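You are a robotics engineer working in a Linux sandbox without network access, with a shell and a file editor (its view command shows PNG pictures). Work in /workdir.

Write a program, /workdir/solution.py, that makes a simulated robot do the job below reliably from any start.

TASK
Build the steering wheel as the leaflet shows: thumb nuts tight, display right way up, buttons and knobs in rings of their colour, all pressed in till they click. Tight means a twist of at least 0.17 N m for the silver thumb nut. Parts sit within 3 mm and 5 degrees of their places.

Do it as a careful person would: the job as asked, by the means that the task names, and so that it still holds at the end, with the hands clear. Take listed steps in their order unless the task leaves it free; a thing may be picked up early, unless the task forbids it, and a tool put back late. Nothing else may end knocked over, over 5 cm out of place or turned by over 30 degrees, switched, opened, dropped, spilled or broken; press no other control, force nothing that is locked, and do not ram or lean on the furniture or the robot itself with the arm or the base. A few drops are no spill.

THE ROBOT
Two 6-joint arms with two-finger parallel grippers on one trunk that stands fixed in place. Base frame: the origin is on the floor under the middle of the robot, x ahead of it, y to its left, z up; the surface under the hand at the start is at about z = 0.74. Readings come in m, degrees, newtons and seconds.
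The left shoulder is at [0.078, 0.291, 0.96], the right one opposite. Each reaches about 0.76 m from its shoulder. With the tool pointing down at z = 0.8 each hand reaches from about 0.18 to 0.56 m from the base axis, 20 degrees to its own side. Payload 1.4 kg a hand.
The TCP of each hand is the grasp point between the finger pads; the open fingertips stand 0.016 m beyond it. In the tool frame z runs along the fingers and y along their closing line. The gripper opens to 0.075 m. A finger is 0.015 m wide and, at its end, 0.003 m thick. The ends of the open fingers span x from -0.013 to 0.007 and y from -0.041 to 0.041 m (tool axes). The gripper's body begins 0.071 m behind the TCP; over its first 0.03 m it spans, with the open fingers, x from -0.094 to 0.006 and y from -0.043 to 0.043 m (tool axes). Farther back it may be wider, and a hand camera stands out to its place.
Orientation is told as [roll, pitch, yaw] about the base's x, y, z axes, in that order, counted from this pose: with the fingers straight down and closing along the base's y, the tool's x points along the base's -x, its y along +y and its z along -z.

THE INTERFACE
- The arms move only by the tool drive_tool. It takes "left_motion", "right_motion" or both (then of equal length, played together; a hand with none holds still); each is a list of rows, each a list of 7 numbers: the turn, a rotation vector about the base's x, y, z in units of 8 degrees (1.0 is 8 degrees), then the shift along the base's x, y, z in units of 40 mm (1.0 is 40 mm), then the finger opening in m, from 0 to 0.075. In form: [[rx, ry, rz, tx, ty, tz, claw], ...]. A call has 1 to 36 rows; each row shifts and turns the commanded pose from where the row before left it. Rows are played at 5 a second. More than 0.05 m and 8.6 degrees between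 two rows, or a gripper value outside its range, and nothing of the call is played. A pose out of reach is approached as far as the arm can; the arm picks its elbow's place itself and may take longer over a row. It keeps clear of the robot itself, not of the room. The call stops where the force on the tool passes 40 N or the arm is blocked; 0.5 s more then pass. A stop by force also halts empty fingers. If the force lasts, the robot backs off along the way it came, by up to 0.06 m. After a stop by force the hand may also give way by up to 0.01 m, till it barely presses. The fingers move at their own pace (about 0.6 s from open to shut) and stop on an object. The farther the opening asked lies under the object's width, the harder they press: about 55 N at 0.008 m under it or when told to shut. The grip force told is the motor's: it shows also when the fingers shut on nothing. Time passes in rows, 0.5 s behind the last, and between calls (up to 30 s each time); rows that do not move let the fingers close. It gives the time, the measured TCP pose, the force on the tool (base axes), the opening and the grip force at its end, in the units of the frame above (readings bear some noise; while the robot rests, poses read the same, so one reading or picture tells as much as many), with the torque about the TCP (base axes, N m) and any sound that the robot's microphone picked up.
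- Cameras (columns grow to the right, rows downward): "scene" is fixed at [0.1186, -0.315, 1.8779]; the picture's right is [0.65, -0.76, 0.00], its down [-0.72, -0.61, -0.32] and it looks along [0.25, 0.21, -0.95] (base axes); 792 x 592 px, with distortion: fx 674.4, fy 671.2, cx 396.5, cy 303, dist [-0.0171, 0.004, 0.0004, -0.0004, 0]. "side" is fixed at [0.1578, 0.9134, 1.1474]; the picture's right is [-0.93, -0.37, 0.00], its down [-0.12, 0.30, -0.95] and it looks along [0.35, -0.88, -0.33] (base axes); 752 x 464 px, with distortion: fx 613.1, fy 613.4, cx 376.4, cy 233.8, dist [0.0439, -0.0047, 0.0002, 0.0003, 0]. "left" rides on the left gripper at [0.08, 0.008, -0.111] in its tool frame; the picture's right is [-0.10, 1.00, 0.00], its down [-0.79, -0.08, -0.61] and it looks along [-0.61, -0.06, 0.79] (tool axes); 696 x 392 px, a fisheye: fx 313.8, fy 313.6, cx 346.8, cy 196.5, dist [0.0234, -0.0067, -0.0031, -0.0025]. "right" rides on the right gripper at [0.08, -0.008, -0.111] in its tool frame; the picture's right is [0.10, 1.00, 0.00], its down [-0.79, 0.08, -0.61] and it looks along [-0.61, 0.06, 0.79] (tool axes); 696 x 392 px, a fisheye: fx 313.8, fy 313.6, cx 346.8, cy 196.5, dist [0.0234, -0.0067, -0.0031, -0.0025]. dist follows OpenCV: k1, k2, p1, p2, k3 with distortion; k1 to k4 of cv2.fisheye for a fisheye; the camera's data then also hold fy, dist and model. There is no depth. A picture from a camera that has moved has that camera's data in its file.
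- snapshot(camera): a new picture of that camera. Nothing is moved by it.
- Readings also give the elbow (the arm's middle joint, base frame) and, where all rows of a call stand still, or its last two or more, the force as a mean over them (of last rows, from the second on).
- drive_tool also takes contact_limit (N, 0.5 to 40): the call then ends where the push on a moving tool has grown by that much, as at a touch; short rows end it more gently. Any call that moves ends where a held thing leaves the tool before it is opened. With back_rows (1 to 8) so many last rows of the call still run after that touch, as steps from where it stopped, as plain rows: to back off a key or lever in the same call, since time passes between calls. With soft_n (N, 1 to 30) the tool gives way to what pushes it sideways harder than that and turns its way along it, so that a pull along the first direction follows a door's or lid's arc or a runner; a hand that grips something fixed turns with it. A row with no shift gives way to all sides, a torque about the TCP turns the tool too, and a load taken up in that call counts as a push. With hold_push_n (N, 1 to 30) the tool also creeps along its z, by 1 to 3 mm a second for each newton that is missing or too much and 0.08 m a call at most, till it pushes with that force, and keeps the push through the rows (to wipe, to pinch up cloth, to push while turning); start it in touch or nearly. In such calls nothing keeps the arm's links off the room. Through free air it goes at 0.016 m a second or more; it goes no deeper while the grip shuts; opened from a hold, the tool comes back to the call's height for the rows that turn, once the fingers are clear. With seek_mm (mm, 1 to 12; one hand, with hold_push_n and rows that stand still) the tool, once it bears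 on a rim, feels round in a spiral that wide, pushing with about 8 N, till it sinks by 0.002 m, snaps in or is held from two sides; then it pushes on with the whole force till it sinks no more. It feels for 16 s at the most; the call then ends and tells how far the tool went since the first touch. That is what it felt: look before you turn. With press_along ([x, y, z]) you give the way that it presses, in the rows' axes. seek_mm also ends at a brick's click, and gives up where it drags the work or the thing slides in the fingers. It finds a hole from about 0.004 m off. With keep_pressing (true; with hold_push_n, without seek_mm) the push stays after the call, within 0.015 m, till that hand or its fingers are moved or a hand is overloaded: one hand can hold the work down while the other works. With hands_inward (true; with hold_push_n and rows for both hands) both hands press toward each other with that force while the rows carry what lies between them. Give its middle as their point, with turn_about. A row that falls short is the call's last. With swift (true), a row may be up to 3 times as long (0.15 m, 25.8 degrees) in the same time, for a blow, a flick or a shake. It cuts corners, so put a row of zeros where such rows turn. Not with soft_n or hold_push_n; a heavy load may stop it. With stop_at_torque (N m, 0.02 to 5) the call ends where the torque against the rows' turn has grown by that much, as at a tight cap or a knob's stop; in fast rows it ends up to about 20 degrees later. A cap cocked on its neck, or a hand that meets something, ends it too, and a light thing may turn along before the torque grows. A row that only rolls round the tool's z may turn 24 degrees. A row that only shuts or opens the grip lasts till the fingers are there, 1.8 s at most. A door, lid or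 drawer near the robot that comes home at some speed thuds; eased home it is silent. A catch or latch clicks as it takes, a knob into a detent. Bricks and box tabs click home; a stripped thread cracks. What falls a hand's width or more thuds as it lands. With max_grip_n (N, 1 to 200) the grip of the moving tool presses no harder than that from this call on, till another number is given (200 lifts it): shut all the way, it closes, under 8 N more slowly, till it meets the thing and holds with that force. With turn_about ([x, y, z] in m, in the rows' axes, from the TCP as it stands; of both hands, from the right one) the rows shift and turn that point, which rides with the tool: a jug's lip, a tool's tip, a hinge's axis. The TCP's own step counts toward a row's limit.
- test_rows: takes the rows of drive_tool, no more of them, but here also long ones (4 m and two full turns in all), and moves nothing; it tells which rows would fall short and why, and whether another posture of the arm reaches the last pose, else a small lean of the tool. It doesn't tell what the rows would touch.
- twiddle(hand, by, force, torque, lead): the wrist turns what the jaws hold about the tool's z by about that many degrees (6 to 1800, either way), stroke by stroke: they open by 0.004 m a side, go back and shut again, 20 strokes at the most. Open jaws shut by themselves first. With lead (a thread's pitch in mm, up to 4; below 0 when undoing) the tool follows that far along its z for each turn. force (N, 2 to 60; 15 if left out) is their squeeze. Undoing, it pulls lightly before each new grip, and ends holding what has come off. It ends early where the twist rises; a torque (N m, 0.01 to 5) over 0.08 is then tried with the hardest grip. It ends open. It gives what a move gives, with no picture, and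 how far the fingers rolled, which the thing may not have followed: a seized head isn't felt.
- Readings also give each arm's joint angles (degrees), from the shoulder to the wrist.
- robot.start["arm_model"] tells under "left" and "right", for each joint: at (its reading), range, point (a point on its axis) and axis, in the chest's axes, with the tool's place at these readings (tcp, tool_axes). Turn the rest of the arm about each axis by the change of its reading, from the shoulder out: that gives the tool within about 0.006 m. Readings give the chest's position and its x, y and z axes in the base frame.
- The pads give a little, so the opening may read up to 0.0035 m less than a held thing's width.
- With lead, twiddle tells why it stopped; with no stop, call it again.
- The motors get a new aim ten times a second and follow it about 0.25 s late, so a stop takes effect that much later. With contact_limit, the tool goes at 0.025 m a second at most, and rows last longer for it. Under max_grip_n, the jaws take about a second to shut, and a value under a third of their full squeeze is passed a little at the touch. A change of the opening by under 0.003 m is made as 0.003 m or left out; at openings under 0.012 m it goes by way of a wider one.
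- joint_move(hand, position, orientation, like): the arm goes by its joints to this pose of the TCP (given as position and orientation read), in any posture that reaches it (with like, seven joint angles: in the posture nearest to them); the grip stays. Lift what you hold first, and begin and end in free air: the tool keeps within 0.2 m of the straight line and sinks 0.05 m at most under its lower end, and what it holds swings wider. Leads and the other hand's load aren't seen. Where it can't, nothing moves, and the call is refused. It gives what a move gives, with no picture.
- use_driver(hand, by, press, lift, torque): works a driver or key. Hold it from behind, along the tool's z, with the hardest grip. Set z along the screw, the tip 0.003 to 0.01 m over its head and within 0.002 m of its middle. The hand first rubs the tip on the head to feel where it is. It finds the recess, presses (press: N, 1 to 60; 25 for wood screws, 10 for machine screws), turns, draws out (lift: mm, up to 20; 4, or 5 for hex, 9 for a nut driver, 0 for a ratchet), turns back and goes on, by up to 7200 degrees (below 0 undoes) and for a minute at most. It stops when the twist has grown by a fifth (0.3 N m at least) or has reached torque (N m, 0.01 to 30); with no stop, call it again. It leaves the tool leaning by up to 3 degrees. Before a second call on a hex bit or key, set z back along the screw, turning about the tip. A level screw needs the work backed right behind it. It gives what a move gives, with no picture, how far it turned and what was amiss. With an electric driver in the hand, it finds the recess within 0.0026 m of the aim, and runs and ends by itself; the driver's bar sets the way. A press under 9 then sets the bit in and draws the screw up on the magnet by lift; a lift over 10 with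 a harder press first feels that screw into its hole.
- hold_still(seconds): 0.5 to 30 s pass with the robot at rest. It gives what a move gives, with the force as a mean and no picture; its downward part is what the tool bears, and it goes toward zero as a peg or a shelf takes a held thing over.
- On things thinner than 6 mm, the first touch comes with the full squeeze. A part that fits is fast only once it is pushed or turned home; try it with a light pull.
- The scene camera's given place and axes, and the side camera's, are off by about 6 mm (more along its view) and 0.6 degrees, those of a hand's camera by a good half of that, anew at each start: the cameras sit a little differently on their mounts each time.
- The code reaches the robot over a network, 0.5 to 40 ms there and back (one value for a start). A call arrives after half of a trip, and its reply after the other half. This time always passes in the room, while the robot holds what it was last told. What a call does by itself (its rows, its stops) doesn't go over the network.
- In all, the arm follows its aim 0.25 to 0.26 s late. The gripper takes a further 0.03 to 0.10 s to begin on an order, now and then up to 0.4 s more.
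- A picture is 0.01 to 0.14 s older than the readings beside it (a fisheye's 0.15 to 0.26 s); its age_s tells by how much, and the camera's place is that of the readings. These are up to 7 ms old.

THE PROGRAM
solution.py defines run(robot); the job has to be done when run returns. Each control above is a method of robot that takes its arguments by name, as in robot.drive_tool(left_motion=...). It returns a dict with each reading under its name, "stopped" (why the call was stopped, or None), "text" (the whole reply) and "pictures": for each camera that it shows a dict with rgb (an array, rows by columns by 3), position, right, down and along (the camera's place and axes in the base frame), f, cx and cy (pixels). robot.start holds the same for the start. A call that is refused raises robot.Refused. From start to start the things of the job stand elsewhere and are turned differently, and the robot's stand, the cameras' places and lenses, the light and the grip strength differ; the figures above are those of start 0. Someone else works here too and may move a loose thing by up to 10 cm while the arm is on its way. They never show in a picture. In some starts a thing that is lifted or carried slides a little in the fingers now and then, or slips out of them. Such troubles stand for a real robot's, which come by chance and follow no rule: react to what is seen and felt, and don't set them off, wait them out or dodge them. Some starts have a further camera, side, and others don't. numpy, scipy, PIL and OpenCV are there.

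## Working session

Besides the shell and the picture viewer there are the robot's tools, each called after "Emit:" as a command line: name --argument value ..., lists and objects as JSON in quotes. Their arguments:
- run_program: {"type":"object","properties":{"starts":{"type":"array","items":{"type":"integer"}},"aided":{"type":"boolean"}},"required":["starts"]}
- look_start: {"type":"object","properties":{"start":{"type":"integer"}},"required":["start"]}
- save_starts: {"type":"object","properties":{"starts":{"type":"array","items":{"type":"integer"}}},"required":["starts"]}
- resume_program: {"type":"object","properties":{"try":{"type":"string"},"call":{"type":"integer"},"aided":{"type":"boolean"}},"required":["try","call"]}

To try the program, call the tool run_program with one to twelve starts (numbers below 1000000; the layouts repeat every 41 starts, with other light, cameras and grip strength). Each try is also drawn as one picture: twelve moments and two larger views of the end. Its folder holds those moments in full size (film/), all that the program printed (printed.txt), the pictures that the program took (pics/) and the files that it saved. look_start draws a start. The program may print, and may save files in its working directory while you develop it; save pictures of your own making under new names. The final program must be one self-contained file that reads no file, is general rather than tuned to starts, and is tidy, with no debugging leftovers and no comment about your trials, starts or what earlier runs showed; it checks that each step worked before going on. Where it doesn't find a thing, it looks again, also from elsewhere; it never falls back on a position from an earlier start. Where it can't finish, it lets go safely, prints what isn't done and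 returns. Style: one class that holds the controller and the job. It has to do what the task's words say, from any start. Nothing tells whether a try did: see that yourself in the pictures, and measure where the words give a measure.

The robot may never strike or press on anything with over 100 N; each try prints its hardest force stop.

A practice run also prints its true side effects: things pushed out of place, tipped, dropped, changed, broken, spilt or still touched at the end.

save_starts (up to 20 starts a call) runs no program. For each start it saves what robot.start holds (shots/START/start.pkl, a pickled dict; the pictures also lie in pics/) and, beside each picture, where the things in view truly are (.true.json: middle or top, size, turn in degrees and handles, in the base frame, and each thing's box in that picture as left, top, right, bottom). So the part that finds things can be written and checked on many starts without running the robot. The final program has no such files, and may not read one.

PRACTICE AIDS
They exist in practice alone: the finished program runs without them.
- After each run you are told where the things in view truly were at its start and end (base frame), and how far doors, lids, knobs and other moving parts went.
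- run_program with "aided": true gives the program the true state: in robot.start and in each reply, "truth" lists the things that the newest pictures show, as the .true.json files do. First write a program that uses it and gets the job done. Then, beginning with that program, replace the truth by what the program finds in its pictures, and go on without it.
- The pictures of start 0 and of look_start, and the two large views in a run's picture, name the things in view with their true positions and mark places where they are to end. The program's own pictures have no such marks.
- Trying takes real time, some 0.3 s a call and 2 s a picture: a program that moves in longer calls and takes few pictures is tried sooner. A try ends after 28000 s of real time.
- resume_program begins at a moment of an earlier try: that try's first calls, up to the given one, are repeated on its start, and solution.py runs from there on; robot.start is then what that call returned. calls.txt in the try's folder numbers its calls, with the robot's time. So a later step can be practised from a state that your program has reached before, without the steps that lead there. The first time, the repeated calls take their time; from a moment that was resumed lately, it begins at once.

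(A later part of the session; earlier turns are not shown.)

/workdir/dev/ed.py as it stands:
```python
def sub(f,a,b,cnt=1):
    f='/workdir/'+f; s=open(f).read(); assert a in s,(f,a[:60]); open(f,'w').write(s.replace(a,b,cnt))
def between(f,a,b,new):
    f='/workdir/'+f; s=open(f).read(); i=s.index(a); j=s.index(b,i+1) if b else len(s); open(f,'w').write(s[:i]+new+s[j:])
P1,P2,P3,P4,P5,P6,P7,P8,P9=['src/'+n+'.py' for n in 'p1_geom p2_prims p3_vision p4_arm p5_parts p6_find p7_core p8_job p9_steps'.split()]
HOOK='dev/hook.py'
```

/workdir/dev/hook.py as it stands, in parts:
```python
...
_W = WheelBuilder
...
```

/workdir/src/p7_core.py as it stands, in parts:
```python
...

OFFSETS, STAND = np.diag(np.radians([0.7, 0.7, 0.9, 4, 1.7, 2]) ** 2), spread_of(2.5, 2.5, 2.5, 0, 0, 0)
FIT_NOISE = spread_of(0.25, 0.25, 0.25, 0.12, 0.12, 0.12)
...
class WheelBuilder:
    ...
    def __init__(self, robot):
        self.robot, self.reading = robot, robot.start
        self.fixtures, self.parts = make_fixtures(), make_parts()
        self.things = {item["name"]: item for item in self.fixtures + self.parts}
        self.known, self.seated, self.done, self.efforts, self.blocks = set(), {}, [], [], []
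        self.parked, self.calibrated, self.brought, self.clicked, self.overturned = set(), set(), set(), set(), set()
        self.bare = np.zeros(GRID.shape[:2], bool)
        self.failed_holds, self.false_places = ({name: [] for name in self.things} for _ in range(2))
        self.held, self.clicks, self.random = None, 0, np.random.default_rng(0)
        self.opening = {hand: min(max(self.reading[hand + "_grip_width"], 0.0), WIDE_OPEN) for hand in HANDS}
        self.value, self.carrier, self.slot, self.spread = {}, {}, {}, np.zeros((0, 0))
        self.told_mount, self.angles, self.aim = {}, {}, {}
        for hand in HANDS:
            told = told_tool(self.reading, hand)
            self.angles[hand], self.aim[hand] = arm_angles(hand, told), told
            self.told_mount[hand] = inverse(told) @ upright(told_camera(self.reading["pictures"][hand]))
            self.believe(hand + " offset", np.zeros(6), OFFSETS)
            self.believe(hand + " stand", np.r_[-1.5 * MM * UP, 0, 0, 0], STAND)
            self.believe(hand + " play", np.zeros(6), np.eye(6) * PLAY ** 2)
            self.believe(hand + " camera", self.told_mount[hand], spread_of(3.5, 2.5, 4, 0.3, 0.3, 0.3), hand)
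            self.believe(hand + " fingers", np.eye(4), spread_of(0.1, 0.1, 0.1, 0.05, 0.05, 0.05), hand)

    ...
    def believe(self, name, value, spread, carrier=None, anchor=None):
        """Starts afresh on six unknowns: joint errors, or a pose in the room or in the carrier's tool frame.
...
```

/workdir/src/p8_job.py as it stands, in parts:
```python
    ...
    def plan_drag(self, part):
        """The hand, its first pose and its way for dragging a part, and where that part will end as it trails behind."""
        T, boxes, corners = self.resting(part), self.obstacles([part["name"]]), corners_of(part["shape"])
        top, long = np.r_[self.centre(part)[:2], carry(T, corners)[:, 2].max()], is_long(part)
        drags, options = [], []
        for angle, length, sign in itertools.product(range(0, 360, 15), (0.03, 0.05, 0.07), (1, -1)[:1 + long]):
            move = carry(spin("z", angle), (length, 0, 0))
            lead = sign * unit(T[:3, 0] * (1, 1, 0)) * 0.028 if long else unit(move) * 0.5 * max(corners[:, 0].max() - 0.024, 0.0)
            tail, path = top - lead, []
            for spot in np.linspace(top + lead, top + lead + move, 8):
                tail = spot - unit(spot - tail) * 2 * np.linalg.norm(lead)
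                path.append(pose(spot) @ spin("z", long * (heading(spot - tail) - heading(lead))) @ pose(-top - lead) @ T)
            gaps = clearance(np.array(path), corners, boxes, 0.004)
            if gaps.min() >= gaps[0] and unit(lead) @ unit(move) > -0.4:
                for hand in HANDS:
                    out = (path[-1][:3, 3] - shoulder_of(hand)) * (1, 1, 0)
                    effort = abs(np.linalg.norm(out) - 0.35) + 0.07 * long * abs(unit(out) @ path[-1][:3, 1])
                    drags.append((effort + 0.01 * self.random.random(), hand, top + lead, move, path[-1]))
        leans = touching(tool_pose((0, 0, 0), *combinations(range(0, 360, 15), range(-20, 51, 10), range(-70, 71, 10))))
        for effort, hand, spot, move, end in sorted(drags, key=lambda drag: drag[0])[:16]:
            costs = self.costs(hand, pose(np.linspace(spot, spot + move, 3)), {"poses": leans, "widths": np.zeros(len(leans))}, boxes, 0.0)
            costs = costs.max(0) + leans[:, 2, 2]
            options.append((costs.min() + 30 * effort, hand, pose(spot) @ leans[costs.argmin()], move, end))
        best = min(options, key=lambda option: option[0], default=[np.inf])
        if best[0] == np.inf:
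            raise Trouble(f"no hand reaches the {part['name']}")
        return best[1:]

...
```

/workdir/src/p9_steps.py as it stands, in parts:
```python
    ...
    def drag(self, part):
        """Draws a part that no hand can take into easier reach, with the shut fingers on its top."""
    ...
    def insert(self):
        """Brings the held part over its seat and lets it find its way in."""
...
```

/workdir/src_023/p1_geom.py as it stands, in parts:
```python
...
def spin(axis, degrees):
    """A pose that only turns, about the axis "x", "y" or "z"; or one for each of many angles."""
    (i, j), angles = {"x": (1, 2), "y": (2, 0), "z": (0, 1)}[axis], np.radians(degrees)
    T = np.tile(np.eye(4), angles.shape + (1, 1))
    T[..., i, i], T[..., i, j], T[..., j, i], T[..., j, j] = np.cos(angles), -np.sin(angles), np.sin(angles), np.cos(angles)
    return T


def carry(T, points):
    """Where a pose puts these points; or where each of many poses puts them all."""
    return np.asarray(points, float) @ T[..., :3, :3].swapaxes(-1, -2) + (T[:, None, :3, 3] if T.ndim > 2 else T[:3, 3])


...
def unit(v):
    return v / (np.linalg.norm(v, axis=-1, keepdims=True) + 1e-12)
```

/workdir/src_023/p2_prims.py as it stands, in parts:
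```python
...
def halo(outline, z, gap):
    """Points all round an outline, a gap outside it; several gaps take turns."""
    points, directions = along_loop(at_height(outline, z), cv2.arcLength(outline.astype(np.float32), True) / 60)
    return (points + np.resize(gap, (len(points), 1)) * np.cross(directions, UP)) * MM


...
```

```bash
cd /workdir && python - <<'E'
import sys; sys.path.insert(0,'dev')
from ed import *
sub(P7,'np.radians([0.7, 0.7, 0.9, 4, 1.7, 2])','np.radians([0.5, 0.5, 0.5, 4, 1.7, 2])')
sub(P7,'self.believe(hand + " offset", np.zeros(6), OFFSETS)','self.believe(hand + " offset", np.radians([0, 0, 0.6, 0, 0, 0]), OFFSETS)')
between(P8,'        drags, options = [], []','            tail, path = top - lead, []','''        rim = (carry(T, halo(*part["top"][:2], -8)) - top) * (1, 1, 0) if "top" in part and T[2, 2] > 0.9 else np.zeros((1, 3))
        rim, drags, options = rim * 0.03 / max(abs(rim).max(), 0.03), [], []
        for angle, length, share in itertools.product(range(0, 360, 15), (0.03, 0.05, 0.07), (1, -1 if long else 0.4)):
            move = carry(spin("z", angle), (length, 0, 0))
            lead = share * (unit(T[:3, 0] * (1, 1, 0)) * 0.028 if long else rim[np.argmax(rim @ move)])
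''')
sub(P8,'key=lambda drag: drag[0])[:16]','key=lambda drag: drag[0])[:24]')
E
grep -n "def unit" -A3 src/p1_geom.py
cat > dev/probe/aside.py <<'E'
_W.fit = lambda *a: None
_W.check_over = lambda *a: None
E
python build.py dev/probe/aside.py MAXFAIL=3; (python dev/smoke.py 39 > /tmp/sm0.txt 2>&1 &) ; python dev/smoke.py 13; cat /tmp/sm0.txt; grep -h "plan_drag" /tmp/smoke/log13.txt /tmp/smoke/log39.txt
```

```text
76:def unit(v):
77-    return v / (np.linalg.norm(v, axis=-1, keepdims=True) + 1e-12)
The steering wheel is built.
13 robot time 1297 calls 541 cpu 107
The steering wheel is built.
39 robot time 1495 calls 571 cpu 70
[8]   plan_drag -> right tool [ 718 -545  760 -120    0   50] move [-60.6  35.    0. ] from [ 737 -575  740   84    0] to [ 676 -540  740   84    0]
[8]   plan_drag -> right tool [ 674 -110  768  -90  -10   30] move [-35.  -60.6   0. ] from [707 -97 740 174   0] to [ 672 -158  740  174    0]
[35]   plan_drag -> left tool [631 185 782 -15  30   0] move [-35.   60.6   0. ] from [635 155 762 -96   0] to [600 216 762 -96   0]
```

Emit:
run_program --starts '[54,50,80,45,71,52,57,73,79,95]' --aided true

```text
start 54: the program ran to its end; ended at 148 s after 69 calls; force stops 0; side effects: none; picture: runs/026_start54/film.png
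truly, at the start (base frame, m): shift paddle bar middle [0.364, 0.185, 0.764], turned -78.0 degrees; wheel spacer middle [0.388, -0.372, 0.747], turned 63.0 degrees; steering wheel plate middle [0.581, 0.156, 0.764], turned -89.0 degrees; clamp plate middle [0.745, -0.576, 0.744], turned 84.0 degrees; silver thumb nut middle [0.388, -0.07, 0.746], turned 109.0 degrees; silver thumb nut middle [0.395, -0.14, 0.746], turned -120.0 degrees; silver thumb nut middle [0.411, -0.279, 0.746], turned 63.0 degrees; red push button middle [0.396, -0.218, 0.749], turned -49.0 degrees; yellow push button middle [0.295, -0.027, 0.749], turned 12.0 degrees; white push button middle [0.298, -0.181, 0.749], turned 47.0 degrees; green push button middle [0.271, -0.074, 0.749], turned 87.0 degrees; orange push button middle [0.284, -0.288, 0.749], turned -36.0 degrees; blue push button middle [0.284, -0.114, 0.749], turned -61.0 degrees; purple rotary knob middle [0.514, -0.472, 0.755], turned -89.0 degrees; gold rotary knob middle [0.514, -0.532, 0.755], turned -89.0 degrees; dash display middle [0.7, -0.452, 0.752], turned -165.0 degrees
truly, at the end (base frame, m): shift paddle bar middle [0.364, 0.185, 0.764], turned -78.0 degrees; wheel spacer middle [0.388, -0.372, 0.747], turned 63.0 degrees; steering wheel plate middle [0.581, 0.156, 0.764], turned -89.0 degrees; clamp plate middle [0.67, -0.506, 0.744], turned 103.0 degrees; silver thumb nut middle [0.388, -0.07, 0.746], turned 109.0 degrees; silver thumb nut middle [0.395, -0.14, 0.746], turned -120.0 degrees; silver thumb nut middle [0.411, -0.279, 0.746], turned 63.0 degrees; red push button middle [0.396, -0.218, 0.749], turned -49.0 degrees; yellow push button middle [0.295, -0.027, 0.749], turned 12.0 degrees; white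 push button middle [0.298, -0.181, 0.749], turned 47.0 degrees; green push button middle [0.271, -0.074, 0.749], turned 87.0 degrees; orange push button middle [0.284, -0.288, 0.749], turned -36.0 degrees; blue push button middle [0.284, -0.114, 0.749], turned -61.0 degrees; purple rotary knob middle [0.493, -0.458, 0.755], turned -86.0 degrees; gold rotary knob middle [0.496, -0.518, 0.755], turned -86.0 degrees; dash display middle [0.7, -0.451, 0.752], turned -166.0 degrees
Not done: paddle bar, spacer, wheel plate, clamp plate, thumb nut 1, thumb nut 2, thumb nut 3, white button, blue button, yellow button, orange button, red button, green button, purple knob, gold knob, display, left grip, right grip.

start 50: the program ran to its end; ended at 85 s after 34 calls; force stops 0; side effects: none; picture: runs/026_start50/film.png
truly, at the start (base frame, m): shift paddle bar middle [0.339, 0.228, 0.764], turned -80.0 degrees; wheel spacer middle [0.326, -0.391, 0.747], turned 16.0 degrees; steering wheel plate middle [0.571, 0.166, 0.764], turned -90.0 degrees; clamp plate middle [0.322, -0.56, 0.744], turned 86.0 degrees; silver thumb nut middle [0.418, -0.014, 0.746], turned 105.0 degrees; silver thumb nut middle [0.432, -0.112, 0.746], turned -81.0 degrees; silver thumb nut middle [0.438, -0.064, 0.746], turned -43.0 degrees; red push button middle [0.338, -0.119, 0.758], turned -90.0 degrees; yellow push button middle [0.378, 0.09, 0.749], turned 145.0 degrees; white push button middle [0.407, -0.174, 0.749], turned 162.0 degrees; green push button middle [0.282, -0.006, 0.749], turned 72.0 degrees; orange push button middle [0.424, -0.288, 0.749], turned 53.0 degrees; blue push button middle [0.287, -0.13, 0.749], turned 101.0 degrees; purple rotary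 knob middle [0.508, -0.443, 0.755], turned -88.0 degrees; gold rotary knob middle [0.51, -0.503, 0.755], turned -88.0 degrees; dash display middle [0.754, -0.359, 0.752], turned -155.0 degrees
truly, at the end (base frame, m): shift paddle bar middle [0.339, 0.228, 0.764], turned -80.0 degrees; wheel spacer middle [0.326, -0.391, 0.747], turned 16.0 degrees; steering wheel plate middle [0.571, 0.166, 0.764], turned -90.0 degrees; clamp plate middle [0.322, -0.56, 0.744], turned 86.0 degrees; silver thumb nut middle [0.418, -0.014, 0.746], turned 105.0 degrees; silver thumb nut middle [0.432, -0.112, 0.746], turned -81.0 degrees; silver thumb nut middle [0.438, -0.064, 0.746], turned -43.0 degrees; red push button middle [0.338, -0.119, 0.758], turned -90.0 degrees; yellow push button middle [0.378, 0.09, 0.749], turned 145.0 degrees; white push button middle [0.407, -0.174, 0.749], turned 162.0 degrees; green push button middle [0.282, -0.006, 0.749], turned 72.0 degrees; orange push button middle [0.424, -0.288, 0.749], turned 53.0 degrees; blue push button middle [0.287, -0.13, 0.749], turned 101.0 degrees; purple rotary knob middle [0.508, -0.443, 0.755], turned -88.0 degrees; gold rotary knob middle [0.51, -0.503, 0.755], turned -88.0 degrees; dash display middle [0.754, -0.359, 0.752], turned -155.0 degrees
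Not done: paddle bar, spacer, wheel plate, clamp plate, thumb nut 1, thumb nut 2, thumb nut 3, white button, blue button, yellow button, orange button, red button, green button, purple knob, gold knob, display, left grip, right grip.

start 80: the program ran to its end; ended at 179 s after 81 calls; force stops 0; side effects: none; picture: runs/026_start80/film.png
truly, at the start (base frame, m): shift paddle bar middle [0.45, 0.254, 0.764], turned -82.0 degrees; wheel spacer middle [0.708, -0.09, 0.747], turned 174.0 degrees; steering wheel plate middle [0.646, 0.154, 0.764], turned -96.0 degrees; clamp plate middle [0.38, -0.257, 0.744], turned 170.0 degrees; silver thumb nut middle [0.487, 0.007, 0.746], turned 173.0 degrees; silver thumb nut middle [0.471, -0.042, 0.746], turned -99.0 degrees; silver thumb nut middle [0.467, -0.123, 0.746], turned -36.0 degrees; red push button middle [0.316, -0.06, 0.749], turned -140.0 degrees; yellow push button middle [0.436, 0.102, 0.749], turned -74.0 degrees; white push button middle [0.339, -0.165, 0.749], turned -93.0 degrees; green push button middle [0.388, 0.027, 0.758], turned -90.0 degrees; orange push button middle [0.506, -0.239, 0.749], turned 133.0 degrees; blue push button middle [0.444, 0.03, 0.749], turned -150.0 degrees; purple rotary knob middle [0.467, -0.313, 0.751], turned 126.0 degrees; gold rotary knob middle [0.51, -0.489, 0.751], turned 61.0 degrees; dash display middle [0.698, -0.36, 0.756], turned -73.0 degrees
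truly, at the end (base frame, m): shift paddle bar middle [0.45, 0.254, 0.764], turned -82.0 degrees; wheel spacer middle [0.682, -0.147, 0.747], turned 180.0 degrees; steering wheel plate middle [0.621, 0.211, 0.764], turned -95.0 degrees; clamp plate middle [0.38, -0.257, 0.744], turned 170.0 degrees; silver thumb nut middle [0.487, 0.007, 0.746], turned 173.0 degrees; silver thumb nut middle [0.471, -0.042, 0.746], turned -99.0 degrees; silver thumb nut middle [0.467, -0.123, 0.746], turned -36.0 degrees; red push button middle [0.316, -0.06, 0.749], turned -140.0 degrees; yellow push button middle [0.436, 0.102, 0.749], turned -74.0 degrees; white push button middle [0.339, -0.165, 0.749], turned -93.0 degrees; green push button middle [0.388, 0.027, 0.758], turned -90.0 degrees; orange push button middle [0.506, -0.239, 0.749], turned 133.0 degrees; blue push button middle [0.444, 0.03, 0.749], turned -150.0 degrees; purple rotary knob middle [0.467, -0.313, 0.751], turned 126.0 degrees; gold rotary knob middle [0.51, -0.489, 0.751], turned 61.0 degrees; dash display middle [0.699, -0.375, 0.756], turned -69.0 degrees
Not done: paddle bar, spacer, wheel plate, clamp plate, thumb nut 1, thumb nut 2, thumb nut 3, white button, blue button, yellow button, orange button, red button, green button, purple knob, gold knob, display, left grip, right grip.

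start 45: the program ran to its end; ended at 173 s after 77 calls; force stops 0; side effects: none; picture: runs/026_start45/film.png
truly, at the start (base frame, m): shift paddle bar middle [0.441, 0.242, 0.764], turned -88.0 degrees; wheel spacer middle [0.671, -0.007, 0.747], turned 119.0 degrees; steering wheel plate middle [0.601, 0.27, 0.764], turned -89.0 degrees; clamp plate middle [0.431, -0.319, 0.744], turned -54.0 degrees; silver thumb nut middle [0.443, 0.062, 0.746], turned 126.0 degrees; silver thumb nut middle [0.438, -0.108, 0.746], turned 178.0 degrees; silver thumb nut middle [0.488, -0.061, 0.746], turned 23.0 degrees; red push button middle [0.348, -0.071, 0.749], turned -128.0 degrees; yellow push button middle [0.353, 0.159, 0.749], turned 23.0 degrees; white push button middle [0.337, -0.115, 0.749], turned 84.0 degrees; green push button middle [0.333, 0.038, 0.749], turned 48.0 degrees; orange push button middle [0.329, -0.262, 0.749], turned -80.0 degrees; blue push button middle [0.318, -0.007, 0.749], turned 70.0 degrees; purple rotary knob middle [0.556, -0.386, 0.755], turned -91.0 degrees; gold rotary knob middle [0.498, -0.516, 0.751], turned -28.0 degrees; dash display middle [0.623, -0.417, 0.756], turned -91.0 degrees
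truly, at the end (base frame, m): shift paddle bar middle [0.441, 0.242, 0.764], turned -88.0 degrees; wheel spacer middle [0.677, 0.059, 0.747], turned 114.0 degrees; steering wheel plate middle [0.601, 0.27, 0.764], turned -89.0 degrees; clamp plate middle [0.431, -0.319, 0.744], turned -54.0 degrees; silver thumb nut middle [0.443, 0.062, 0.746], turned 126.0 degrees; silver thumb nut middle [0.438, -0.108, 0.746], turned 178.0 degrees; silver thumb nut middle [0.488, -0.061, 0.746], turned 23.0 degrees; red push button middle [0.348, -0.071, 0.749], turned -128.0 degrees; yellow push button middle [0.353, 0.159, 0.749], turned 23.0 degrees; white push button middle [0.337, -0.115, 0.749], turned 84.0 degrees; green push button middle [0.333, 0.038, 0.749], turned 48.0 degrees; orange push button middle [0.329, -0.262, 0.749], turned -80.0 degrees; blue push button middle [0.318, -0.007, 0.749], turned 70.0 degrees; purple rotary knob middle [0.556, -0.386, 0.755], turned -91.0 degrees; gold rotary knob middle [0.498, -0.516, 0.751], turned -28.0 degrees; dash display middle [0.623, -0.417, 0.756], turned -91.0 degrees
Not done: paddle bar, spacer, wheel plate, clamp plate, thumb nut 1, thumb nut 2, thumb nut 3, white button, blue button, yellow button, orange button, red button, green button, purple knob, gold knob, display, left grip, right grip.

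start 71: the program ran to its end; ended at 194 s after 91 calls; force stops 0; side effects: none; picture: runs/026_start71/film.png
truly, at the start (base frame, m): shift paddle bar middle [0.38, 0.225, 0.764], turned -77.0 degrees; wheel spacer middle [0.689, -0.058, 0.747], turned -65.0 degrees; steering wheel plate middle [0.629, 0.276, 0.764], turned -75.0 degrees; clamp plate middle [0.458, -0.229, 0.744], turned -80.0 degrees; silver thumb nut middle [0.437, 0.081, 0.746], turned -16.0 degrees; silver thumb nut middle [0.455, -0.002, 0.746], turned 74.0 degrees; silver thumb nut middle [0.44, -0.076, 0.746], turned -74.0 degrees; red push button middle [0.388, -0.069, 0.758], turned -90.0 degrees; yellow push button middle [0.388, 0.075, 0.758], turned -90.0 degrees; white push button middle [0.388, -0.117, 0.758], turned -90.0 degrees; green push button middle [0.334, -0.043, 0.749], turned 159.0 degrees; orange push button middle [0.386, -0.26, 0.749], turned -110.0 degrees; blue push button middle [0.388, -0.021, 0.758], turned -90.0 degrees; purple rotary knob middle [0.56, -0.385, 0.755], turned -90.0 degrees; gold rotary knob middle [0.56, -0.445, 0.755], turned -90.0 degrees; dash display middle [0.671, -0.54, 0.752], turned -56.0 degrees
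truly, at the end (base frame, m): shift paddle bar middle [0.38, 0.225, 0.764], turned -77.0 degrees; wheel spacer middle [0.683, -0.067, 0.747], turned -63.0 degrees; steering wheel plate middle [0.629, 0.276, 0.764], turned -75.0 degrees; clamp plate middle [0.458, -0.229, 0.744], turned -80.0 degrees; silver thumb nut middle [0.437, 0.081, 0.746], turned -16.0 degrees; silver thumb nut middle [0.455, -0.002, 0.746], turned 74.0 degrees; silver thumb nut middle [0.44, -0.076, 0.746], turned -74.0 degrees; red push button middle [0.388, -0.069, 0.758], turned -90.0 degrees; yellow push button middle [0.388, 0.075, 0.758], turned -90.0 degrees; white push button middle [0.388, -0.117, 0.758], turned -90.0 degrees; green push button middle [0.334, -0.043, 0.749], turned 159.0 degrees; orange push button middle [0.386, -0.26, 0.749], turned -110.0 degrees; blue push button middle [0.388, -0.021, 0.758], turned -90.0 degrees; purple rotary knob middle [0.56, -0.385, 0.755], turned -90.0 degrees; gold rotary knob middle [0.56, -0.445, 0.755], turned -90.0 degrees; dash display middle [0.671, -0.54, 0.752], turned -56.0 degrees
Trouble: the spacer is not where it was.
Not done: paddle bar, spacer, wheel plate, clamp plate, thumb nut 1, thumb nut 2, thumb nut 3, white button, blue button, yellow button, orange button, red button, green button, purple knob, gold knob, display, left grip, right grip.

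start 52: the program ran to its end; ended at 134 s after 67 calls; force stops 0; side effects: none; picture: runs/026_start52/film.png
truly, at the start (base frame, m): shift paddle bar middle [0.385, 0.2, 0.764], turned -52.0 degrees; wheel spacer middle [0.388, -0.33, 0.747], turned -165.0 degrees; steering wheel plate middle [0.596, 0.211, 0.764], turned -79.0 degrees; clamp plate middle [0.38, -0.451, 0.744], turned -150.0 degrees; silver thumb nut middle [0.461, 0.0, 0.746], turned -75.0 degrees; silver thumb nut middle [0.44, -0.075, 0.746], turned -117.0 degrees; silver thumb nut middle [0.488, -0.146, 0.746], turned -52.0 degrees; red push button middle [0.426, -0.15, 0.749], turned 178.0 degrees; yellow push button middle [0.324, 0.06, 0.749], turned 113.0 degrees; white push button middle [0.376, -0.253, 0.749], turned -86.0 degrees; green push button middle [0.388, -0.023, 0.758], turned -90.0 degrees; orange push button middle [0.451, -0.209, 0.749], turned -121.0 degrees; blue push button middle [0.346, -0.038, 0.749], turned 111.0 degrees; purple rotary knob middle [0.488, -0.401, 0.755], turned -86.0 degrees; gold rotary knob middle [0.742, -0.501, 0.751], turned 78.0 degrees; dash display middle [0.661, -0.423, 0.752], turned -55.0 degrees
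truly, at the end (base frame, m): shift paddle bar middle [0.385, 0.2, 0.764], turned -52.0 degrees; wheel spacer middle [0.388, -0.33, 0.747], turned -165.0 degrees; steering wheel plate middle [0.596, 0.211, 0.764], turned -79.0 degrees; clamp plate middle [0.38, -0.451, 0.744], turned -150.0 degrees; silver thumb nut middle [0.461, 0.0, 0.746], turned -75.0 degrees; silver thumb nut middle [0.44, -0.075, 0.746], turned -117.0 degrees; silver thumb nut middle [0.488, -0.146, 0.746], turned -52.0 degrees; red push button middle [0.426, -0.15, 0.749], turned 178.0 degrees; yellow push button middle [0.324, 0.06, 0.749], turned 113.0 degrees; white push button middle [0.376, -0.253, 0.749], turned -86.0 degrees; green push button middle [0.388, -0.023, 0.758], turned -90.0 degrees; orange push button middle [0.451, -0.209, 0.749], turned -121.0 degrees; blue push button middle [0.346, -0.038, 0.749], turned 111.0 degrees; purple rotary knob middle [0.488, -0.401, 0.755], turned -86.0 degrees; gold rotary knob middle [0.742, -0.501, 0.751], turned 78.0 degrees; dash display middle [0.661, -0.423, 0.752], turned -55.0 degrees
Trouble: the right grip is held askew.
Not done: paddle bar, spacer, wheel plate, clamp plate, thumb nut 1, thumb nut 2, thumb nut 3, white button, blue button, yellow button, orange button, red button, green button, purple knob, gold knob, display, left grip, right grip.

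start 57: the program ran to its end; ended at 93 s after 41 calls; force stops 0; side effects: none; picture: runs/026_start57/film.png
truly, at the start (base frame, m): shift paddle bar middle [0.41, 0.363, 0.764], turned -121.0 degrees; wheel spacer middle [0.439, -0.153, 0.747], turned 16.0 degrees; steering wheel plate middle [0.641, 0.308, 0.764], turned -98.0 degrees; clamp plate middle [0.418, -0.35, 0.744], turned -150.0 degrees; silver thumb nut middle [0.459, 0.13, 0.746], turned 91.0 degrees; silver thumb nut middle [0.457, -0.017, 0.746], turned -118.0 degrees; silver thumb nut middle [0.46, 0.036, 0.746], turned -87.0 degrees; red push button middle [0.321, -0.024, 0.749], turned -135.0 degrees; yellow push button middle [0.437, 0.188, 0.749], turned 71.0 degrees; white push button middle [0.337, -0.101, 0.749], turned -120.0 degrees; green push button middle [0.388, 0.127, 0.758], turned -90.0 degrees; orange push button middle [0.334, -0.209, 0.749], turned 9.0 degrees; blue push button middle [0.351, 0.092, 0.749], turned 175.0 degrees; purple rotary knob middle [0.542, -0.279, 0.755], turned -88.0 degrees; gold rotary knob middle [0.472, -0.437, 0.751], turned 130.0 degrees; dash display middle [0.61, -0.307, 0.756], turned -88.0 degrees
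truly, at the end (base frame, m): shift paddle bar middle [0.41, 0.363, 0.764], turned -121.0 degrees; wheel spacer middle [0.439, -0.153, 0.747], turned 16.0 degrees; steering wheel plate middle [0.641, 0.308, 0.764], turned -98.0 degrees; clamp plate middle [0.418, -0.35, 0.744], turned -150.0 degrees; silver thumb nut middle [0.459, 0.13, 0.746], turned 91.0 degrees; silver thumb nut middle [0.457, -0.017, 0.746], turned -118.0 degrees; silver thumb nut middle [0.46, 0.036, 0.746], turned -87.0 degrees; red push button middle [0.321, -0.024, 0.749], turned -135.0 degrees; yellow push button middle [0.437, 0.188, 0.749], turned 71.0 degrees; white push button middle [0.337, -0.101, 0.749], turned -120.0 degrees; green push button middle [0.388, 0.127, 0.758], turned -90.0 degrees; orange push button middle [0.334, -0.209, 0.749], turned 9.0 degrees; blue push button middle [0.351, 0.092, 0.749], turned 175.0 degrees; purple rotary knob middle [0.542, -0.279, 0.755], turned -88.0 degrees; gold rotary knob middle [0.472, -0.437, 0.751], turned 130.0 degrees; dash display middle [0.61, -0.307, 0.756], turned -88.0 degrees
Not done: paddle bar, spacer, wheel plate, clamp plate, thumb nut 1, thumb nut 2, thumb nut 3, white button, blue button, yellow button, orange button, red button, green button, purple knob, gold knob, display, left grip, right grip.

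start 73: the program ran to its end; ended at 8 s after 3 calls; force stops 0; side effects: none; picture: runs/026_start73/film.png
truly, at the start (base frame, m): shift paddle bar middle [0.406, 0.168, 0.764], turned -69.0 degrees; wheel spacer middle [0.423, -0.42, 0.747], turned 163.0 degrees; steering wheel plate middle [0.606, 0.204, 0.764], turned -89.0 degrees; clamp plate middle [0.462, -0.655, 0.744], turned -133.0 degrees; silver thumb nut middle [0.419, -0.011, 0.746], turned -13.0 degrees; silver thumb nut middle [0.429, -0.063, 0.746], turned 6.0 degrees; silver thumb nut middle [0.401, -0.123, 0.746], turned 168.0 degrees; red push button middle [0.338, -0.169, 0.758], turned -90.0 degrees; yellow push button middle [0.291, -0.001, 0.749], turned -85.0 degrees; white push button middle [0.267, -0.203, 0.749], turned -86.0 degrees; green push button middle [0.284, -0.055, 0.749], turned 159.0 degrees; orange push button middle [0.342, -0.4, 0.749], turned 169.0 degrees; blue push button middle [0.288, -0.151, 0.749], turned 131.0 degrees; purple rotary knob middle [0.41, -0.532, 0.751], turned 137.0 degrees; gold rotary knob middle [0.574, -0.633, 0.751], turned -151.0 degrees; dash display middle [0.577, -0.515, 0.756], turned -90.0 degrees
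truly, at the end (base frame, m): shift paddle bar middle [0.406, 0.168, 0.764], turned -69.0 degrees; wheel spacer middle [0.423, -0.42, 0.747], turned 163.0 degrees; steering wheel plate middle [0.606, 0.204, 0.764], turned -89.0 degrees; clamp plate middle [0.462, -0.655, 0.744], turned -133.0 degrees; silver thumb nut middle [0.419, -0.011, 0.746], turned -13.0 degrees; silver thumb nut middle [0.429, -0.063, 0.746], turned 6.0 degrees; silver thumb nut middle [0.401, -0.123, 0.746], turned 168.0 degrees; red push button middle [0.338, -0.169, 0.758], turned -90.0 degrees; yellow push button middle [0.291, -0.001, 0.749], turned -85.0 degrees; white push button middle [0.267, -0.203, 0.749], turned -86.0 degrees; green push button middle [0.284, -0.055, 0.749], turned 159.0 degrees; orange push button middle [0.342, -0.4, 0.749], turned 169.0 degrees; blue push button middle [0.288, -0.151, 0.749], turned 131.0 degrees; purple rotary knob middle [0.41, -0.532, 0.751], turned 137.0 degrees; gold rotary knob middle [0.574, -0.633, 0.751], turned -151.0 degrees; dash display middle [0.577, -0.515, 0.756], turned -90.0 degrees
Not done: paddle bar, spacer, wheel plate, clamp plate, thumb nut 1, thumb nut 2, thumb nut 3, white button, blue button, yellow button, orange button, red button, green button, purple knob, gold knob, display, left grip, right grip.

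start 79: the program ran to its end; ended at 8 s after 3 calls; force stops 0; side effects: none; picture: runs/026_start79/film.png
truly, at the start (base frame, m): shift paddle bar middle [0.413, 0.159, 0.764], turned -86.0 degrees; wheel spacer middle [0.679, -0.133, 0.747], turned 36.0 degrees; steering wheel plate middle [0.64, 0.174, 0.764], turned -92.0 degrees; clamp plate middle [0.366, -0.383, 0.744], turned -178.0 degrees; silver thumb nut middle [0.475, -0.082, 0.746], turned 54.0 degrees; silver thumb nut middle [0.468, -0.16, 0.746], turned -69.0 degrees; silver thumb nut middle [0.466, -0.273, 0.746], turned -12.0 degrees; red push button middle [0.421, -0.257, 0.749], turned -92.0 degrees; yellow push button middle [0.333, 0.045, 0.749], turned 172.0 degrees; white push button middle [0.357, -0.318, 0.749], turned 84.0 degrees; green push button middle [0.338, -0.106, 0.749], turned 19.0 degrees; orange push button middle [0.319, -0.168, 0.749], turned -75.0 degrees; blue push button middle [0.388, -0.121, 0.758], turned -90.0 degrees; purple rotary knob middle [0.617, -0.475, 0.755], turned -93.0 degrees; gold rotary knob middle [0.509, -0.578, 0.751], turned 22.0 degrees; dash display middle [0.682, -0.509, 0.756], turned -93.0 degrees
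truly, at the end (base frame, m): shift paddle bar middle [0.413, 0.159, 0.764], turned -86.0 degrees; wheel spacer middle [0.679, -0.133, 0.747], turned 36.0 degrees; steering wheel plate middle [0.64, 0.174, 0.764], turned -92.0 degrees; clamp plate middle [0.366, -0.383, 0.744], turned -178.0 degrees; silver thumb nut middle [0.475, -0.082, 0.746], turned 54.0 degrees; silver thumb nut middle [0.468, -0.16, 0.746], turned -69.0 degrees; silver thumb nut middle [0.466, -0.273, 0.746], turned -12.0 degrees; red push button middle [0.421, -0.257, 0.749], turned -92.0 degrees; yellow push button middle [0.333, 0.045, 0.749], turned 172.0 degrees; white push button middle [0.357, -0.318, 0.749], turned 84.0 degrees; green push button middle [0.338, -0.106, 0.749], turned 19.0 degrees; orange push button middle [0.319, -0.168, 0.749], turned -75.0 degrees; blue push button middle [0.388, -0.121, 0.758], turned -90.0 degrees; purple rotary knob middle [0.617, -0.475, 0.755], turned -93.0 degrees; gold rotary knob middle [0.509, -0.578, 0.751], turned 22.0 degrees; dash display middle [0.682, -0.509, 0.756], turned -93.0 degrees
Not done: paddle bar, spacer, wheel plate, clamp plate, thumb nut 1, thumb nut 2, thumb nut 3, white button, blue button, yellow button, orange button, red button, green button, purple knob, gold knob, display, left grip, right grip.

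start 95: the program ran to its end; ended at 143 s after 67 calls; force stops 0; side effects: none; picture: runs/026_start95/film.png
truly, at the start (base frame, m): shift paddle bar middle [0.364, 0.185, 0.764], turned -78.0 degrees; wheel spacer middle [0.388, -0.372, 0.747], turned 63.0 degrees; steering wheel plate middle [0.581, 0.156, 0.764], turned -89.0 degrees; clamp plate middle [0.745, -0.576, 0.744], turned 84.0 degrees; silver thumb nut middle [0.388, -0.07, 0.746], turned 109.0 degrees; silver thumb nut middle [0.395, -0.14, 0.746], turned -120.0 degrees; silver thumb nut middle [0.411, -0.279, 0.746], turned 63.0 degrees; red push button middle [0.396, -0.218, 0.749], turned -49.0 degrees; yellow push button middle [0.295, -0.027, 0.749], turned 12.0 degrees; white push button middle [0.298, -0.181, 0.749], turned 47.0 degrees; green push button middle [0.271, -0.074, 0.749], turned 87.0 degrees; orange push button middle [0.284, -0.288, 0.749], turned -36.0 degrees; blue push button middle [0.284, -0.114, 0.749], turned -61.0 degrees; purple rotary knob middle [0.514, -0.472, 0.755], turned -89.0 degrees; gold rotary knob middle [0.514, -0.532, 0.755], turned -89.0 degrees; dash display middle [0.7, -0.452, 0.752], turned -165.0 degrees
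truly, at the end (base frame, m): shift paddle bar middle [0.364, 0.185, 0.764], turned -78.0 degrees; wheel spacer middle [0.388, -0.372, 0.747], turned 63.0 degrees; steering wheel plate middle [0.581, 0.156, 0.764], turned -89.0 degrees; clamp plate middle [0.659, -0.533, 0.744], turned 83.0 degrees; silver thumb nut middle [0.388, -0.07, 0.746], turned 109.0 degrees; silver thumb nut middle [0.395, -0.14, 0.746], turned -120.0 degrees; silver thumb nut middle [0.411, -0.279, 0.746], turned 63.0 degrees; red push button middle [0.396, -0.218, 0.749], turned -49.0 degrees; yellow push button middle [0.295, -0.027, 0.749], turned 12.0 degrees; white push button middle [0.298, -0.181, 0.749], turned 47.0 degrees; green push button middle [0.271, -0.074, 0.749], turned 87.0 degrees; orange push button middle [0.284, -0.288, 0.749], turned -36.0 degrees; blue push button middle [0.284, -0.114, 0.749], turned -61.0 degrees; purple rotary knob middle [0.496, -0.462, 0.755], turned -88.0 degrees; gold rotary knob middle [0.499, -0.522, 0.755], turned -87.0 degrees; dash display middle [0.7, -0.452, 0.752], turned -165.0 degrees
Trouble: the right grip slipped out of the fingers.
Not done: paddle bar, spacer, wheel plate, clamp plate, thumb nut 1, thumb nut 2, thumb nut 3, white button, blue button, yellow button, orange button, red button, green button, purple knob, gold knob, display, left grip, right grip.
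```

```bash
cd /workdir; ls; ls runs | tail -30; wc -l src/*.py
```

```text
build.py
dev
pics
runs
shots
solution.py
src
src_021
src_023
src_old6
src_old7
start0
v
021_start65
021_start67
021_start68
021_start80
021_start81
022_start0
023_start41
023_start42
023_start43
023_start44
023_start49
023_start50
023_start54
023_start65
023_start67
023_start68
023_start80
023_start81
024_start67
025_start54
026_start45
026_start50
026_start52
026_start54
026_start57
026_start71
026_start73
026_start79
026_start80
026_start95
    77 src/p1_geom.py
    87 src/p2_prims.py
   178 src/p3_vision.py
   156 src/p4_arm.py
   358 src/p5_parts.py
   149 src/p6_find.py
   391 src/p7_core.py
   290 src/p8_job.py
   427 src/p9_steps.py
  2113 total
```

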